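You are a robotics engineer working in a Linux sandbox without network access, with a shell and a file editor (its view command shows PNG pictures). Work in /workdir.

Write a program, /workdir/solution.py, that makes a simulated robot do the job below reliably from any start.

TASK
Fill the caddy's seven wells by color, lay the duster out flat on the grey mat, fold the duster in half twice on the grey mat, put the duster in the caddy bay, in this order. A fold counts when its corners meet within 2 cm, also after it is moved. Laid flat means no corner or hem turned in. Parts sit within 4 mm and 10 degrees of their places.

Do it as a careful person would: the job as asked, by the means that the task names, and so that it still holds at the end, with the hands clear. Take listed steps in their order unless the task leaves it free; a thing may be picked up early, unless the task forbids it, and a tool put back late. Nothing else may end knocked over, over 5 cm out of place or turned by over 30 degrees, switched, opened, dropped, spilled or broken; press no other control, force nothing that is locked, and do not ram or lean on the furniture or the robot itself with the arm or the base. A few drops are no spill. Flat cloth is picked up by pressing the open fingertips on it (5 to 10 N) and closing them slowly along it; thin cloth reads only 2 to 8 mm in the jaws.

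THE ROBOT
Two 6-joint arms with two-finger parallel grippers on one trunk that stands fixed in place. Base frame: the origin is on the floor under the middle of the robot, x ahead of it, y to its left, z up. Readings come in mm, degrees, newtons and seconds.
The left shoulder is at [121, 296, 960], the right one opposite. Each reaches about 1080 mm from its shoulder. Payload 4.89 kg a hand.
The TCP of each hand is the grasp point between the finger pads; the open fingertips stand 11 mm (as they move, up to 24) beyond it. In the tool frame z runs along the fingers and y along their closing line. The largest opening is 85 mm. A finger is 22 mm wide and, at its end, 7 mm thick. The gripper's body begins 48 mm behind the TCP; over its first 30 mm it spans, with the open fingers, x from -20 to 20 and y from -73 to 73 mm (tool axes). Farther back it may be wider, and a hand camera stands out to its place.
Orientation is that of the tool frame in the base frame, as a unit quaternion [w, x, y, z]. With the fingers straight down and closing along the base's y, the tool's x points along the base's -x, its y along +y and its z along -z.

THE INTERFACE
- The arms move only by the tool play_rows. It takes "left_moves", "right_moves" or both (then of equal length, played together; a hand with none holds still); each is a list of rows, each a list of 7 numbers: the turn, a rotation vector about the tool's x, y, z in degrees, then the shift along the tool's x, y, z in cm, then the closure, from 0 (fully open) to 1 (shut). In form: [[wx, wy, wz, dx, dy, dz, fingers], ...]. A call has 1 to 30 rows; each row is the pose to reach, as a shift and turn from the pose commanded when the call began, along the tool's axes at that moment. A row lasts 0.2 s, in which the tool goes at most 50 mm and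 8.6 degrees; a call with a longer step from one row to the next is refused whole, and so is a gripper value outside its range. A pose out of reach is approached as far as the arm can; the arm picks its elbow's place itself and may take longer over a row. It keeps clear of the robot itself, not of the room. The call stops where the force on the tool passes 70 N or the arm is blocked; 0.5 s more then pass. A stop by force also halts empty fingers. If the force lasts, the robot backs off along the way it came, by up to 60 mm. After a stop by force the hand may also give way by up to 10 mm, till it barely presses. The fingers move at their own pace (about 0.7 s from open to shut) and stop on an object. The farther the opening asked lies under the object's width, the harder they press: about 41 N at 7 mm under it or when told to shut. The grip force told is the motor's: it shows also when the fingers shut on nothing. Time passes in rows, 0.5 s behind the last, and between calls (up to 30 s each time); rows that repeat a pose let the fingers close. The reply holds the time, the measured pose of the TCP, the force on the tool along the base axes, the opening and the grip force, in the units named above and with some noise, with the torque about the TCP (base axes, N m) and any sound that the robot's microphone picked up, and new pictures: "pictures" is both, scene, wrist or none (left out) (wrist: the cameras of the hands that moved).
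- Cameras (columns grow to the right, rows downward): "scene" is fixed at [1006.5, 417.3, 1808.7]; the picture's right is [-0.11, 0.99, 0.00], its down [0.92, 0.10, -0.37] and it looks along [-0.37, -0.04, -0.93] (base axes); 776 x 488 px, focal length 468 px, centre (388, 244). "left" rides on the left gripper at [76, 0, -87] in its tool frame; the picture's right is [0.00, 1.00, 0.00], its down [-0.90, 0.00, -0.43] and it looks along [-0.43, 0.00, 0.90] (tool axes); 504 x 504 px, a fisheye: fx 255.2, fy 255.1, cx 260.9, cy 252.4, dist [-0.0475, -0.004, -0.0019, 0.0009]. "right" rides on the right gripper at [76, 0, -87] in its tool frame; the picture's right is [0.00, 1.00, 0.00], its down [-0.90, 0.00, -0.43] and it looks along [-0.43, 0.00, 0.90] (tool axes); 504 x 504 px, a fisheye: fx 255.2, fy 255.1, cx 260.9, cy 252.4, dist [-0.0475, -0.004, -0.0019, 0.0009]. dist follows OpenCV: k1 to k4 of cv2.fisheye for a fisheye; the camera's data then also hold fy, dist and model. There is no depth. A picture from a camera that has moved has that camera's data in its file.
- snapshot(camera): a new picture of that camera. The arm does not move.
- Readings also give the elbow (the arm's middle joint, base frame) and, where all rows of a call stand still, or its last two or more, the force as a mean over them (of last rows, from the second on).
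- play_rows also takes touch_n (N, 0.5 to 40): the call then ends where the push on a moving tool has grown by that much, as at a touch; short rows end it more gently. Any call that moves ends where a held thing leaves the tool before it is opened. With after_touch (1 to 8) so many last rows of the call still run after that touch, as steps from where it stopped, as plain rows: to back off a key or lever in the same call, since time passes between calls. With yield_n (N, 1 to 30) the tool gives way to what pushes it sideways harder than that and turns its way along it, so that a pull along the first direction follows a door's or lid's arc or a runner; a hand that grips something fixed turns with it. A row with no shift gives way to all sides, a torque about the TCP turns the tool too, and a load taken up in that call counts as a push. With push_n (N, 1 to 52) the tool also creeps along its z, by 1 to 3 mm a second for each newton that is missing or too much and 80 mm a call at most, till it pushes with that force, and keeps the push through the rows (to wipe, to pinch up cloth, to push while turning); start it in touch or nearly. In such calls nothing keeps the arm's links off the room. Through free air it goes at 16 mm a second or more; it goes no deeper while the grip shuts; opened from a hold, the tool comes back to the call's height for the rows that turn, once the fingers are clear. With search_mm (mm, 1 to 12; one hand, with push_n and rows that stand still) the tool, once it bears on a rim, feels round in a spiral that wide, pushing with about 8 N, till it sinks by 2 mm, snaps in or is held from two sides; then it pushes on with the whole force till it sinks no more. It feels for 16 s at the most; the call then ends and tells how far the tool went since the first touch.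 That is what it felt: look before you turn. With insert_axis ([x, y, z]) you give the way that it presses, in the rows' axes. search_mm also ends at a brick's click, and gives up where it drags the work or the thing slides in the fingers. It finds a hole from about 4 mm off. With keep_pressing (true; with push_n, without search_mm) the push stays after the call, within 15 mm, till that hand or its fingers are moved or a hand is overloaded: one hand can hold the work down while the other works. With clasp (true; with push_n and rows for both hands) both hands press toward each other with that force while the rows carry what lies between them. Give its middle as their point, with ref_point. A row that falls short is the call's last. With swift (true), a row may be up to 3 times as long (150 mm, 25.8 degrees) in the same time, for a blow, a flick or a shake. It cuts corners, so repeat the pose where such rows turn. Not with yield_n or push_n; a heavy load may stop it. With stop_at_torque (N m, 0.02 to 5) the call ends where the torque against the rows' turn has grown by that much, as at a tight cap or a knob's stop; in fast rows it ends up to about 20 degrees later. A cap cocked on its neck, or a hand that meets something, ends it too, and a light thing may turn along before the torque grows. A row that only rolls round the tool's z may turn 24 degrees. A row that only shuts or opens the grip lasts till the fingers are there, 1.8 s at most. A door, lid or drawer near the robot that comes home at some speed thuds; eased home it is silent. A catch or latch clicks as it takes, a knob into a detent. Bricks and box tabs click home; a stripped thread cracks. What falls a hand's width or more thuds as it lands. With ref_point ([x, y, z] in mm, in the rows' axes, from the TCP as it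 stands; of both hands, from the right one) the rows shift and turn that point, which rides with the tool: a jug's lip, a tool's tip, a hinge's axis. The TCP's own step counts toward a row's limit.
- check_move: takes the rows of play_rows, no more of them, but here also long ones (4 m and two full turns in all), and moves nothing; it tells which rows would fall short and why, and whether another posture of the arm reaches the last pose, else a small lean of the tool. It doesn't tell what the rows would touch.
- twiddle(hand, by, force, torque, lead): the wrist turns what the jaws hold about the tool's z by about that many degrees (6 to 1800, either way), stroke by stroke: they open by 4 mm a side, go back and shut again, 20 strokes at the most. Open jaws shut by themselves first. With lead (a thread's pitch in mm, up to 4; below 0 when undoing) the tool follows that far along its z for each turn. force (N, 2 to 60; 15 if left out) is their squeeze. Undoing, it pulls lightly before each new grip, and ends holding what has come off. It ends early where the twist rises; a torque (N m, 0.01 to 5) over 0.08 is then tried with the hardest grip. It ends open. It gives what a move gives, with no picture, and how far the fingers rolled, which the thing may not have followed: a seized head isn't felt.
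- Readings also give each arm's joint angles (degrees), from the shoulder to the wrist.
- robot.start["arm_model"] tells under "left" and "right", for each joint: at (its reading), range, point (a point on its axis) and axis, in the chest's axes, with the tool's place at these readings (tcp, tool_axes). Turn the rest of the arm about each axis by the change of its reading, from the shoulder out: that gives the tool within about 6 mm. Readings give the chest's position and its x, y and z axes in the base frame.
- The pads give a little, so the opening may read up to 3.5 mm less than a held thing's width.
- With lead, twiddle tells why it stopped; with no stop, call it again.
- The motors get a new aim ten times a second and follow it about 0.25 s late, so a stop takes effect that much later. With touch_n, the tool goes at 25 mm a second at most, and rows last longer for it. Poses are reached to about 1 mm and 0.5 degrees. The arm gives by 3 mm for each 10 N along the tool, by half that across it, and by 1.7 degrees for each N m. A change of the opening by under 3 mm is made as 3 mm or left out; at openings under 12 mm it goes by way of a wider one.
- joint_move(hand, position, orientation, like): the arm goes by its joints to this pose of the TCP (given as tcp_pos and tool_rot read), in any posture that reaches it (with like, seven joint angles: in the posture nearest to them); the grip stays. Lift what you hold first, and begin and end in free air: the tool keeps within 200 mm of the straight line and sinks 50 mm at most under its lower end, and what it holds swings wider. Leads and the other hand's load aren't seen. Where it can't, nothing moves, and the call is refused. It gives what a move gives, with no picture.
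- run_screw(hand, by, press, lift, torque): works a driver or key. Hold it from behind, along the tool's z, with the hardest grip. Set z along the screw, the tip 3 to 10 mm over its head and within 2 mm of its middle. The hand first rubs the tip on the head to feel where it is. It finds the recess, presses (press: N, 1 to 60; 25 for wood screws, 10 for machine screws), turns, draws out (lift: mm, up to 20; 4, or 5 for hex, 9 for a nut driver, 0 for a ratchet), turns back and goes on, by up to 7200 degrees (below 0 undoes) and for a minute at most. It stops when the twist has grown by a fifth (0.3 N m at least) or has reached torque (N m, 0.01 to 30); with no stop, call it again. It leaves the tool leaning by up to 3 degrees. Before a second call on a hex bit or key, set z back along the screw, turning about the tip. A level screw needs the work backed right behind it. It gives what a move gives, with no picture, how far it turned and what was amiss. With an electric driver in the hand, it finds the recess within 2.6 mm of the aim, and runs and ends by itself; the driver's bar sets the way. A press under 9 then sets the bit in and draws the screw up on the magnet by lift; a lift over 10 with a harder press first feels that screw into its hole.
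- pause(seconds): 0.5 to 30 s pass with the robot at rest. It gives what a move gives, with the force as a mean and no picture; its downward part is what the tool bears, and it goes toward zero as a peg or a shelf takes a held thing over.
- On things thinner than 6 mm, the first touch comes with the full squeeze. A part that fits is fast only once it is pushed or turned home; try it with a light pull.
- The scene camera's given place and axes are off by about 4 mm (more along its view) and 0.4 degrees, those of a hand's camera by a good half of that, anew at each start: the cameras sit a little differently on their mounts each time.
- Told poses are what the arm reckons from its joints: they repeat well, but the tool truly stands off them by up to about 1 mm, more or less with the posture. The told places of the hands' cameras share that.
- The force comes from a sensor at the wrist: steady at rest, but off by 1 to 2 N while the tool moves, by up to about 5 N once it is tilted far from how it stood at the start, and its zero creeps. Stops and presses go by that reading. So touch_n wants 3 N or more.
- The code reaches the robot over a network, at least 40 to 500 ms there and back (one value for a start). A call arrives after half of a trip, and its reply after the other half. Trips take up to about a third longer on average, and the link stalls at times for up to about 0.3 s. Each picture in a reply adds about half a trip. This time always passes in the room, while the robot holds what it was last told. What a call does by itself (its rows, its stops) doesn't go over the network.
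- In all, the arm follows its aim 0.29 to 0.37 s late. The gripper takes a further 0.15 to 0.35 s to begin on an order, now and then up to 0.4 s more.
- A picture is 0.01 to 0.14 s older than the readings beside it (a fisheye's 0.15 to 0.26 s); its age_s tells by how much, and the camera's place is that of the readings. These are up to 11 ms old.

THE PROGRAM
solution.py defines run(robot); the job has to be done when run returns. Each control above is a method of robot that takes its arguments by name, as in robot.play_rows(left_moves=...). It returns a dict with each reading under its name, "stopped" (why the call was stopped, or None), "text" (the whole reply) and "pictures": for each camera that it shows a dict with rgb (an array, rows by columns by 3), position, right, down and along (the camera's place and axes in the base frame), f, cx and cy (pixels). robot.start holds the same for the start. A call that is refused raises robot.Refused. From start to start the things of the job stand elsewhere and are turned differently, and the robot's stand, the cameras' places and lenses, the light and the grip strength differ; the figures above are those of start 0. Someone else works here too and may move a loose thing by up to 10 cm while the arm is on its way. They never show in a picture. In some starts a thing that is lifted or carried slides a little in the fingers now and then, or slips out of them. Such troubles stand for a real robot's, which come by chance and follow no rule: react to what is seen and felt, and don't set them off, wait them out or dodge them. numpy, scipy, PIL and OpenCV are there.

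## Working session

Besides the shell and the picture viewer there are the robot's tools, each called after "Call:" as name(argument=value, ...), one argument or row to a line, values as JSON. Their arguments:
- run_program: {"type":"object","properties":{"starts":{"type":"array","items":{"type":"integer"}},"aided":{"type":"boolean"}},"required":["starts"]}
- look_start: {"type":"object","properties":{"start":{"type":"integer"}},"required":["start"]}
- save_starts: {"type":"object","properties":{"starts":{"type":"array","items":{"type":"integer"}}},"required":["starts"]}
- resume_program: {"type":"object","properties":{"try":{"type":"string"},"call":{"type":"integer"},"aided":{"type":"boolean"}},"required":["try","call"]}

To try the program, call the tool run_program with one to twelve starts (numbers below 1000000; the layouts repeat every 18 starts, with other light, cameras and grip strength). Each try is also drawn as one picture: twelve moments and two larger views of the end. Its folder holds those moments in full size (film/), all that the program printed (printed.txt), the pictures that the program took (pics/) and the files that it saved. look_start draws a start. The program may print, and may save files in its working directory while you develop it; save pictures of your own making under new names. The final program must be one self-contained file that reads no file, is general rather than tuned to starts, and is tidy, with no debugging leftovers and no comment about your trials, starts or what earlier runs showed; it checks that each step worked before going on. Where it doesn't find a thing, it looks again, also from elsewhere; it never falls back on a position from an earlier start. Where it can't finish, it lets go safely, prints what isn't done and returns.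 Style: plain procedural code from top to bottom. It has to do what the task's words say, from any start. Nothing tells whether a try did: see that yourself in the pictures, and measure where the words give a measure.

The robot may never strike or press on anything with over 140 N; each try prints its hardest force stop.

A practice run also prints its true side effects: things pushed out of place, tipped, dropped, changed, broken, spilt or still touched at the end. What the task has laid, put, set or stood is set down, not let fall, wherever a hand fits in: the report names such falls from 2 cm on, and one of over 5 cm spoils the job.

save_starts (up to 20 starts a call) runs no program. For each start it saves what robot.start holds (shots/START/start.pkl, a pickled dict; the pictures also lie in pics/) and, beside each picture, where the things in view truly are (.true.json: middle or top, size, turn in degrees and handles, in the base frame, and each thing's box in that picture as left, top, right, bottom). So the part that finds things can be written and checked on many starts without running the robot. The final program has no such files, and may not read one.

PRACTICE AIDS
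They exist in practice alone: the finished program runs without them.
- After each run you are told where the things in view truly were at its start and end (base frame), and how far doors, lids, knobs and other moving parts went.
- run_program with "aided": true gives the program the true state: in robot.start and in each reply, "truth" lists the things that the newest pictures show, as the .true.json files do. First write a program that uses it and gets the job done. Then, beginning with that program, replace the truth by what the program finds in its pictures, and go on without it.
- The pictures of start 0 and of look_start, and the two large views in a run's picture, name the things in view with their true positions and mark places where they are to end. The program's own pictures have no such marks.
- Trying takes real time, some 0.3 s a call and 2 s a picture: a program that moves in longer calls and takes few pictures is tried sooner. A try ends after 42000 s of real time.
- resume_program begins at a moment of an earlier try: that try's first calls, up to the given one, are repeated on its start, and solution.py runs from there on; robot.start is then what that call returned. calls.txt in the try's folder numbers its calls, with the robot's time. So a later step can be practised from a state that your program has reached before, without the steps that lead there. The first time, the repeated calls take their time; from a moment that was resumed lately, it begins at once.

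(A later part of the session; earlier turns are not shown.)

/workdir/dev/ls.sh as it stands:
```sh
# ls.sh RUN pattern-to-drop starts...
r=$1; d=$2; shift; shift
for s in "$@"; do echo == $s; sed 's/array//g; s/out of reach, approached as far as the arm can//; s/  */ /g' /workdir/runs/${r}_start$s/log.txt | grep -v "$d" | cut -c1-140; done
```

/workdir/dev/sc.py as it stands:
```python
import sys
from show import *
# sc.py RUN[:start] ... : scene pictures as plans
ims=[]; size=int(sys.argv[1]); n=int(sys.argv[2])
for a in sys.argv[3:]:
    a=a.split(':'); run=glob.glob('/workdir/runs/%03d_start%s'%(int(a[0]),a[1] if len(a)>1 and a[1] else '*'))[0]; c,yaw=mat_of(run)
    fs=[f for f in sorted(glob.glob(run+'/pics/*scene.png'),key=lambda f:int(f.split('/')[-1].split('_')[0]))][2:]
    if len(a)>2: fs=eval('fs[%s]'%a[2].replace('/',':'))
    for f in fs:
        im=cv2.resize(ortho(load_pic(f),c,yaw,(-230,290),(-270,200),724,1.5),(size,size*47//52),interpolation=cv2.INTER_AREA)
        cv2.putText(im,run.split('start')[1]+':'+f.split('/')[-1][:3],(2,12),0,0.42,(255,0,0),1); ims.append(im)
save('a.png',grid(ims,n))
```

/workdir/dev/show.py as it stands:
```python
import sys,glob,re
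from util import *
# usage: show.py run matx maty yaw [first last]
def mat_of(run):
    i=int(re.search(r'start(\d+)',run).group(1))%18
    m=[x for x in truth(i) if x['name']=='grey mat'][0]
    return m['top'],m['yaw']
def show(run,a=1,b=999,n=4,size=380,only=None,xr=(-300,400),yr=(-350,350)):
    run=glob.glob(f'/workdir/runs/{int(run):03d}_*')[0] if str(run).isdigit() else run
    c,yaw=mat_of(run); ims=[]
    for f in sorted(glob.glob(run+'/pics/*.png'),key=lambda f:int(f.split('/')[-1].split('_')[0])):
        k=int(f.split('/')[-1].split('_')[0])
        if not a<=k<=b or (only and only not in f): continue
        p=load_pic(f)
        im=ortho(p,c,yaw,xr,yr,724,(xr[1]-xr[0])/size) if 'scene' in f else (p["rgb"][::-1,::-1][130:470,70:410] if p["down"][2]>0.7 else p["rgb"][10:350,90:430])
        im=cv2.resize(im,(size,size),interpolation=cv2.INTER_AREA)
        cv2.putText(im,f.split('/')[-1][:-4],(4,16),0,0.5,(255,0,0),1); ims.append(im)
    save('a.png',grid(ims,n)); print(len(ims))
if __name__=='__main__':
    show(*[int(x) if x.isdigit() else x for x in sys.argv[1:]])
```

```bash
cd /workdir; sh dev/ls.sh 066 'drag\|share\| corner\|pairs \[' 13 5 9 10; python3 dev/sc.py 200 6 66:13:1/ 66:5:1/ 66:9:1/ 66:10:1/
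```

```text
== 13
 5 TRUE survey (233,-176,-1) (291,-245,-2) (345,-30,0) (235,-33,0) top 54.0 open 0.35 pairs 110 all 222 w 85.2 85.2
 26 gathered [(7.2, 2.8)] 
 42 TRUE survey (37,-129,14) (226,-88,-1) (140,34,1) (-131,1,1) top 29.0 open 0.59 pairs 212 all 367 w 44.8 85.2
 68 gathered [(7.3, 2.4), (8.8, 8.4)] 
 78 taut 244.0 [ 0.71 -4.95 0.2 ] [-0.64 6.29 -0.6 ] 2.0 2.4
 101 SHORT [': row 14 (row 14: the arm would meet the other arm; short by 7.0 mm and 0.0 degrees)']
 102 SHORT [' : row 1 (row 1: the arm would meet the other arm; short by 25.0 mm and 0.0 degrees)']
 106 TRUE survey (-60,-161,6) (126,-184,1) (140,86,1) (-148,56,3) top 35.0 open 0.81 pairs 270 all 363 w 60.0 60.4
 132 gathered [(8.3, 2.4), (7.4, 2.0)] 
 141 taut 261.0 [-0.07 -0.49 -0.3 ] [ 0.28 1.41 -0.1 ] 2.4 2.0
 163 SHORT [': row 13 (row 13: the arm would meet the other arm; short by 5.0 mm and 0.0 degrees)']
 164 SHORT [' : row 1 (row 1: the arm would meet the other arm; short by 25.0 mm and 0.0 degrees)']
 168 TRUE survey (183,-139,23) (-82,-194,16) (-148,91,11) (134,128,1) top 23.0 open 0.97 pairs 284 all 403 w 60.4 60.0
 168 flat? 0.966 [286. 299. 300. 298.] [15.4 7.2 5.1 12.2] 14.1
 214 TRUE survey (209,-117,11) (-62,-160,14) (-124,125,10) (159,163,1) top 15.0 open 0.98 pairs 285 all 411 w 0.0 0.0
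 214 flat? 0.974 [292. 299. 299. 293.] [ 8.8 6. 4. 10.5] 8.1
 235 gathered [(8.0, 8.0), (8.4, 1.6)] 
 247 taut 262.0 [ 0.14 -0. 0.1 ] [ 0.42 0.85 -0.7 ] 1.6 1.6
 269 SHORT [': row 13 (row 13: the arm would meet the other arm; short by 6.0 mm and 0.0 degrees)']
 270 SHORT [' : row 1 (row 1: the arm would meet the other arm; short by 27.0 mm and 0.0 degrees)']
 275 TRUE survey (160,-173,11) (-105,-200,22) (-148,71,1) (120,112,2) top 26.0 open 0.9 pairs 271 all 392 w 60.8 60.4
 275 flat? 0.887 [296. 272. 300. 256.] [6. 6.8 0.5 6.8] 6.7
 299 gathered [(8.8, 2.0), (6.2, 8.8)] 
 309 taut 256.0 [ 0.78 -5.44 0. ] [-1.41 5.37 0.1 ] 2.0 1.6
 333 SHORT [': row 13 (row 13: the arm would meet the other arm; short by 3.0 mm and 0.0 degrees)']
 334 SHORT [' : row 1 (row 1: the arm would meet the other arm; short by 27.0 mm and 0.0 degrees)']
 338 TRUE survey (-93,-202,11) (184,-141,1) (129,144,1) (-151,76,10) top 15.0 open 0.98 pairs 288 all 411 w 60.0 59.6
 338 flat? 0.976 [293. 299. 299. 293.] [15.4 7.2 7.7 1.8] 9.8
 371 the duster does not lie flat
== 5
 7 TRUE survey (243,-175,-1) (308,-240,-1) (315,-13,-1) (206,-49,0) top 57.0 open 0.36 pairs 114 all 226 w 85.3 85.3
 26 gathered [(6.3, 2.0)] 
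 42 TRUE survey (102,-202,1) (248,-132,0) (132,34,2) (-120,-21,1) top 42.0 open 0.65 pairs 256 all 384 w 44.7 85.3
 70 gathered [(4.1, 2.0), (6.4, 5.2)] 
 81 taut 262.0 [ 0.14 -0.99 -0.2 ] [ 0.42 -0.14 0.6 ] 2.0 2.0
 104 SHORT [': row 12 (row 12: the arm would meet the other arm; short by 3.0 mm and 0.0 degrees)']
 105 SHORT [' : row 1 (row 1: the arm would meet the other arm; short by 26.0 mm and 0.0 degrees)']
 109 TRUE survey (-95,-197,1) (179,-125,1) (98,127,1) (-150,79,1) top 29.0 open 0.9 pairs 281 all 387 w 60.0 60.0
 109 flat? 0.886 [288. 291. 257. 290.] [9.4 9.8 8.9 0.1] 9.5
 135 gathered [(5.8, 11.3), (8.8, 2.0)] 
 145 taut 259.0 [ 1.41 -5.8 -1.2 ] [-0.78 6.15 0.7 ] 11.3 2.0
 169 SHORT [': row 13 (row 13: the arm would meet the other arm; short by 7.0 mm and 0.0 degrees)']
 170 SHORT [' : row 1 (row 1: the arm would meet the other arm; short by 26.0 mm and 0.0 degrees)']
 174 TRUE survey (172,-166,8) (-98,-199,15) (-146,88,6) (145,127,8) top 16.0 open 0.97 pairs 293 all 406 w 60.0 60.0
 174 flat? 0.972 [295. 306. 299. 280.] [ 5.5 4.8 10.9 6.7] 7.2
 222 TRUE survey (172,-166,7) (-107,-201,13) (-148,90,8) (145,127,5) top 14.0 open 0.98 pairs 293 all 413 w 0.0 0.0
 222 flat? 0.983 [295. 304. 298. 287.] [4.7 3.6 4.8 1.4] 3.8
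== 9
 6 TRUE survey (224,-152,-1) (302,-200,-2) (323,24,-1) (220,3,0) top 56.0 open 0.34 pairs 105 all 224 w 85.2 85.2
 21 gathered [(9.1, 10.4)] 
 38 TRUE survey (51,-142,1) (217,-141,-1) (149,54,11) (-132,-12,1) top 32.0 open 0.53 pairs 224 all 372 w 85.2 45.2
 61 gathered [(7.6, 2.0), (8.3, 9.6)] 
 71 taut 260.0 [ 3.2 1.1 -0.6] [-2.9 -0.6 -0.4] 2.0 8.8
 101 TRUE survey (-167,-167,1) (120,-189,1) (146,103,1) (-139,68,1) top 19.0 open 0.93 pairs 287 all 413 w 60.0 60.4
 101 flat? 0.925 [293. 299. 260. 294.] [8.5 2.3 0.9 1.7] 4.6
 129 gathered [(7.7, 2.0), (6.2, 6.8)] 
 138 taut 262.0 [-0.1 0.4 -0.5] [-0.7 0.7 0.7] 2.0 1.6
 168 TRUE survey (-144,89,13) (146,89,10) (151,-203,6) (-140,-203,5) top 13.0 open 0.99 pairs 291 all 415 w 60.0 59.6
 168 flat? 0.993 [297. 297. 296. 298.] [4.3 5.6 1.3 4. ] 3.1
== 10
 5 TRUE survey (237,-183,-1) (287,-239,-2) (326,-29,-1) (200,-72,-1) top 47.0 open 0.34 pairs 133 all 213 w 85.2 85.2
 22 gathered [(8.0, 6.0)] 
 38 TRUE survey (82,-131,1) (155,-82,1) (32,-34,1) (-143,-32,3) top 44.0 open 0.39 pairs 175 all 302 w 85.2 45.2
 51 gathered [(6.1, 2.0)] 
 64 TRUE survey (79,-144,1) (247,-89,-1) (63,-63,1) (-116,-24,1) top 50.0 open 0.45 pairs 183 all 368 w 85.2 44.8
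 90 gathered [(7.3, 2.8), (7.5, 2.4)] 
 99 taut 262.0 [-0.2 0.3 0.8] [-0.1 0.8 0. ] 2.4 2.4
 127 TRUE survey (83,-61,2) (205,28,7) (-26,-146,4) (-149,86,4) top 29.0 open 0.59 pairs 262 all 358 w 60.4 60.4
 152 gathered [(7.8, 1.6), (8.0, 7.2)] 
 156 SHORT stopped in row 6 (left hand): the held thing left the tool; the comman []
 156 LOST [0.0, 2.0]
 169 TRUE survey (105,-69,2) (150,4,22) (7,-154,10) (-133,61,11) top 36.0 open 0.52 pairs 256 all 288 w 44.8 45.2
 190 gathered [(7.7, 2.0), (7.5, 4.0)] 
 199 taut 261.0 [3.4 0.5 0.5] [-2.3 0.4 0.1] 2.0 3.6
 226 TRUE survey (43,-12,1) (126,60,17) (-124,85,21) (29,-144,1) top 33.0 open 0.52 pairs 251 all 276 w 60.0 59.6
 258 gathered [(7.2, 1.6), (7.8, 3.2)] 
 267 taut 261.0 [1.6 0.4 0.7] [-0.8 0.3 0.1] 2.0 2.0
 295 TRUE survey (154,-186,1) (-123,-165,11) (-140,85,14) (144,106,8) top 23.0 open 0.9 pairs 284 all 400 w 60.4 60.0
 295 flat? 0.899 [304. 271. 277. 291.] [ 6.7 8.3 10.1 17.5] 12.3
 313 gathered [(7.8, 7.6), (8.7, 2.0)] 
 321 taut 259.0 [5.1 0.5 0.1] [-4.5 0.6 0.3] 7.2 2.0
 350 the duster does not lie flat
```

View /workdir/my/a.png

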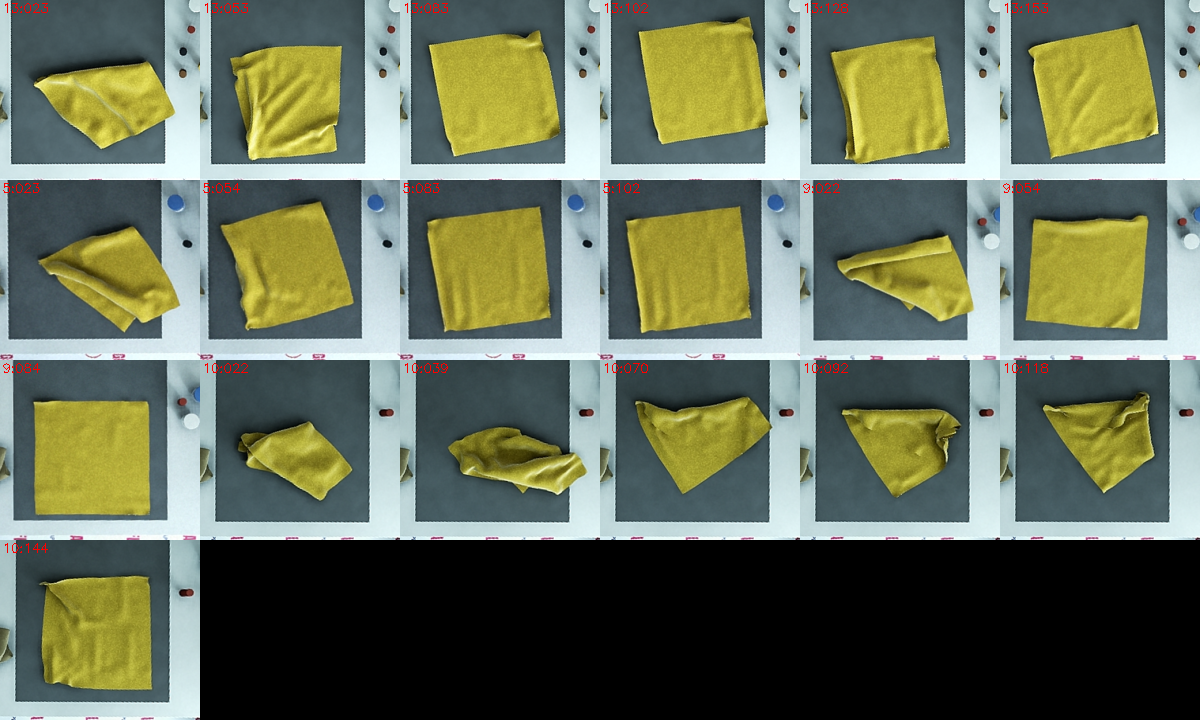

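```bash
cd /workdir/dev; wc -l *.py; cat core.py kin.py
```

```text
  113 aid.py
  525 cloth.py
  156 core.py
   39 dbg.py
    8 e1.py
   22 e2.py
   16 e3.py
   24 e4.py
   92 kin.py
   11 last.py
   20 lib.py
  425 parts.py
   10 pv.py
   12 sc.py
  130 see.py
   20 show.py
   12 t1.py
    8 t2.py
   30 t3.py
   26 t3b.py
    9 t3c.py
   16 t4.py
   10 t5.py
    6 t6.py
   18 t7.py
   15 t_det.py
   30 util.py
    7 v.py
    7 wr.py
 1817 total
import itertools

import cv2
import numpy as np
from scipy import ndimage
from scipy.optimize import least_squares, linear_sum_assignment
from scipy.spatial.transform import Rotation

HANDS = ('left', 'right')
UP = np.array([0.0, 0.0, 1.0])
LENS = np.array([76.0, 0.0, -87.0])        # hand camera, tool frame
TABLE, MAT_TOP = 720.0, 722.0
MAT_HALF = np.array([200.0, 220.0])
WALLS = np.array([715.0, 345.0])           # at the bench's end and behind it, from the mat's middle
ARM_RADIUS = 65.0
HAND_BULK = np.array([[85.0, 0.0, -92.0], [0.0, 62.0, -58.0], [0.0, -62.0, -58.0]])

S = {}                                     # robot, newest readings and what has been found


class Trouble(Exception):
    """A step that can't be finished."""


# ---------------------------------------------------------------- geometry

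def unit(v):
    v = np.asarray(v, float)
    return v / (np.linalg.norm(v) + 1e-12)


def dist(a, b):
    return np.linalg.norm(np.asarray(a)[..., :2] - np.asarray(b)[..., :2], axis=-1)


def at(xy, z):
    return np.array([xy[0], xy[1], z], float)


def heading(deg):
    return np.array([np.cos(np.radians(deg)), np.sin(np.radians(deg))])


def bearing(v):
    return float(np.degrees(np.arctan2(v[1], v[0])))


def wrap(deg):
    return (deg + 180.0) % 360.0 - 180.0


def axes(deg):
    """Rows: the x and y directions of a frame turned by `deg`."""
    return np.array([heading(deg), heading(deg + 90.0)])


def turn(axis, deg):
    x, y, z = unit(axis)
    K = np.array([[0.0, -z, y], [z, 0.0, -x], [-y, x, 0.0]])
    return np.eye(3) + np.sin(np.radians(deg)) * K + (1.0 - np.cos(np.radians(deg))) * K @ K


def tool_rot(yaw, tilt=0.0):
    """Fingers down, camera behind them as seen along `yaw`, fingertips swung forward by `tilt`."""
    return turn(UP, yaw) @ turn([0, 1, 0], 180.0 - tilt)


def reach_rot(yaw, tilt):
    """Fingertips swung toward `yaw` by `tilt`, with the camera above them."""
    return tool_rot(yaw + 180.0, -tilt)


# ---------------------------------------------------------------- readings and moves, in the bench's frame

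def to_bench(p):
    return S['bench'] @ (np.asarray(p, float) - S['origin'])


def note(reply):
    S['now'].update({k: v for k, v in reply.items() if k != 'pictures'})
    return reply


def pose(hand):
    w, x, y, z = S['now'][hand + '_tool_rot']
    return to_bench(S['now'][hand + '_tcp_pos']), S['bench'] @ Rotation.from_quat([x, y, z, w]).as_matrix()


def width(hand):
    return S['now'][hand + '_grip_width']


def force(hand):
    return S['bench'] @ S['now'][hand + '_force']


def closure(opening):
    return float(np.clip(1.0 - opening / 85.0, 0.0, 1.0))


def finger_length(opening):
    """How far the fingertips stand beyond the TCP."""
    return float(np.interp(opening, [0, 20, 42, 60, 85], [23.5, 23.3, 21.8, 18.5, 10.7]))


def sample(hand, stops, speed):
    """Poses and openings, one for each row, along straight legs through `stops` (place, rotation, opening, rows)."""
    p, R = pose(hand)
    w = S['opening'][hand]
    rows = []
    for stop in stops:
        q, Q, v, n = (old if new is None else new for old, new in zip((p, R, w, 1), (*stop, None, None, None)))
        spin = Rotation.from_matrix(R.T @ Q).as_rotvec()
        n = int(np.ceil(max(n, np.linalg.norm(q - p) / (0.2 * speed), np.degrees(np.linalg.norm(spin)) / 8.0)))
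        rows += [(p + t * (q - p), R @ Rotation.from_rotvec(t * spin).as_matrix(), w + t * (v - w)) for t in np.arange(1, n + 1) / n]
        p, R, w = q, Q, v
    return rows


def play(tracks, **options):
    """Plays the rows of one or both hands; tells whether they all ran."""
    n = max(len(track) for track in tracks.values())
    for first in range(0, n, 30):
        moves = {}
        for hand, track in tracks.items():
            p, R = pose(hand)
            rows = (track + [track[-1]] * n)[first:min(first + 30, n)]
            moves[hand + '_moves'] = [[*np.degrees(Rotation.from_matrix(R.T @ Q).as_rotvec()).tolist(), *(R.T @ (q - p) / 10).tolist(), closure(w)]
                                      for q, Q, w in rows]
            S['opening'][hand] = rows[-1][2]
        reply = note(S['robot'].play_rows(**moves, **options))
        if reply['stopped'] or 'short by' in reply['text']:
            if not options: log('SHORT', (reply['stopped'] or '')[:70], [l[-130:] for l in reply['text'].split('\n') if 'short by' in l]) #DBG
            return False
    return True


def move(hand, *stops, speed=220.0, **options):
    return play({hand: sample(hand, stops, speed)}, **options)


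def placed(pic):
    """A picture with its camera's place and axes in the bench's frame."""
    return {**pic, 'position': to_bench(pic['position']), **{k: S['bench'] @ pic[k] for k in ('right', 'down', 'along')}}


def snap(camera):
    pic = placed(note(S['robot'].snapshot(camera=camera))['pictures'][camera])
    pic['position'] = pic['position'] + S['lens_shift'][camera] @ [pic['right'], pic['down'], pic['along']]
    return pic


def begin(robot):
    S.update(robot=robot, now=dict(robot.start), origin=np.zeros(3), bench=np.eye(3), arms=read_arms(robot.start))
    S['opening'] = {hand: width(hand) for hand in HANDS}
    S['lens_shift'] = {camera: np.zeros(3) for camera in (*HANDS, 'scene')}


def read_arms(start):
    """Link lengths of both arms, from the arm model."""
    arms = {}
    for hand, model in start['arm_model'].items():
        pts = np.array(model['point']) + start['chest position']
        n = np.array(model['axis'][1])
        flat = lambda v: np.linalg.norm(v - (v @ n) * n)
        along = np.array(model['axis'][5])
        tool_z = np.array(model['axis'][6])
        wrist = pts[5] + ((pts[6] - pts[5]) @ along) * along
        arms[hand] = dict(base=pts[0], side=(wrist - pts[0]) @ n, upper=flat(pts[3] - pts[1]), fore=flat(pts[4] - pts[3]),
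                          neck=flat(wrist - pts[4]), hand=abs((np.array(model['tcp']) + start['chest position'] - wrist) @ tool_z))
    return arms


def posture(hand, p, R):
    """Spare reach (mm), roll of the last joint (degrees) and the arm's joints as points, elbow up."""
    arm = S['arms'][hand]
    base = to_bench(arm['base'])
    wrist = p - arm['hand'] * R[:, 2]
    d = wrist - base
    phi = np.arctan2(d[1], d[0]) - np.arcsin(np.clip(arm['side'] / np.hypot(d[0], d[1]), -1, 1))
    out, n = np.array([np.cos(phi), np.sin(phi), 0.0]), np.array([-np.sin(phi), np.cos(phi), 0.0])
    u = unit(np.cross(R[:, 2], n))
    e = wrist - arm['neck'] * u - base
    r, h = e @ out, e[2]
    span = np.hypot(r, h)
    a, b = arm['upper'], arm['fore']
    rise = np.arctan2(h, r) + np.arccos(np.clip((a * a + span * span - b * b) / (2 * a * span), -1, 1))
    elbow = base + a * (np.cos(rise) * out + np.sin(rise) * UP)
    roll = np.degrees(np.arctan2(R[:, 1] @ -u, R[:, 0] @ -u))
    return a + b - span, roll, [base, elbow, base + r * out + h * UP, wrist - arm['neck'] * u, wrist, p]


def travel(hand, p, R, opening=None, speed=240.0):
    """Straight to a pose through free air, rolling the way that the last joint allows."""
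    p0, R0 = pose(hand)
    r0, r1 = posture(hand, p0, R0)[1], posture(hand, p, R)[1]
    n = int(abs(r1 - r0) // 24) + 1
    stops = []
    for t in np.arange(1, n) / n:
        q, z = p0 + t * (p - p0), unit(R0[:, 2] + t * (R[:, 2] - R0[:, 2]))
        y = unit(np.cross(z, [1.0, 0.0, 0.0]))
        Q = np.column_stack([np.cross(y, z), y, z])
        stops.append((q, Q @ turn(UP, posture(hand, q, Q)[1] - r0 - t * (r1 - r0)), opening))
    return move(hand, *stops, (p, R, opening), speed=speed)


def margin(hand, p, R):
    """How far (mm) a pose stays from the arm's limits and from the walls."""
    spare, roll, joints = posture(hand, p, R)
    arm = np.array(joints[1:5])[:, :2] + ARM_RADIUS
    bulk = (p + HAND_BULK @ R.T)[:, :2] + 22.0
    return min(spare - 6.0, 2.0 * (169.0 - abs(roll)), np.min(WALLS - arm), np.min(WALLS - bulk))


def shoulder(hand):
    return to_bench(S['arms'][hand]['base'])


def park(hand):
    """Draws a hand back from the bench, out of the other's way and of the scene camera's view."""
    yaw = 130.0 if hand == 'left' else 90.0
    p = at(shoulder(hand)[:2] + 420.0 * heading(yaw), 1050.0)
    if np.linalg.norm(pose(hand)[0] - p) > 20.0:
        travel(hand, p, tool_rot(yaw))


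def look(hand):
    move(hand, (None, None, None, 1))
    return snap(hand)


def look_from(hand, spot, height, opening=None):
    """A picture of the hand's camera from about this place, the camera above the fingers."""
    ahead = bearing(spot[:2] - shoulder(hand)[:2])
    side = 1.0 if posture(hand, *pose(hand))[1] > -90.0 else -1.0
    options = []
    for short in (0.0, 60.0, 120.0, 200.0):
        for tilt in (12.0, 24.0):
            for yaw in ahead + np.arange(-90.0, 91.0, 10.0):
                R = reach_rot(yaw, tilt)
                p = at(spot[:2] - (0.25 * (height - TABLE) + short) * heading(yaw), height) - R @ LENS
                roll = posture(hand, p, R)[1]
                if margin(hand, p, R) > 0:
                    options.append((short + tilt + abs(yaw - ahead) / 3 + 40 * (roll * side < 0), p, R))
    if not options:
        raise Trouble('a place on the bench is out of sight')
    travel(hand, *min(options, key=lambda o: o[0])[1:], opening)
    return look(hand)
```

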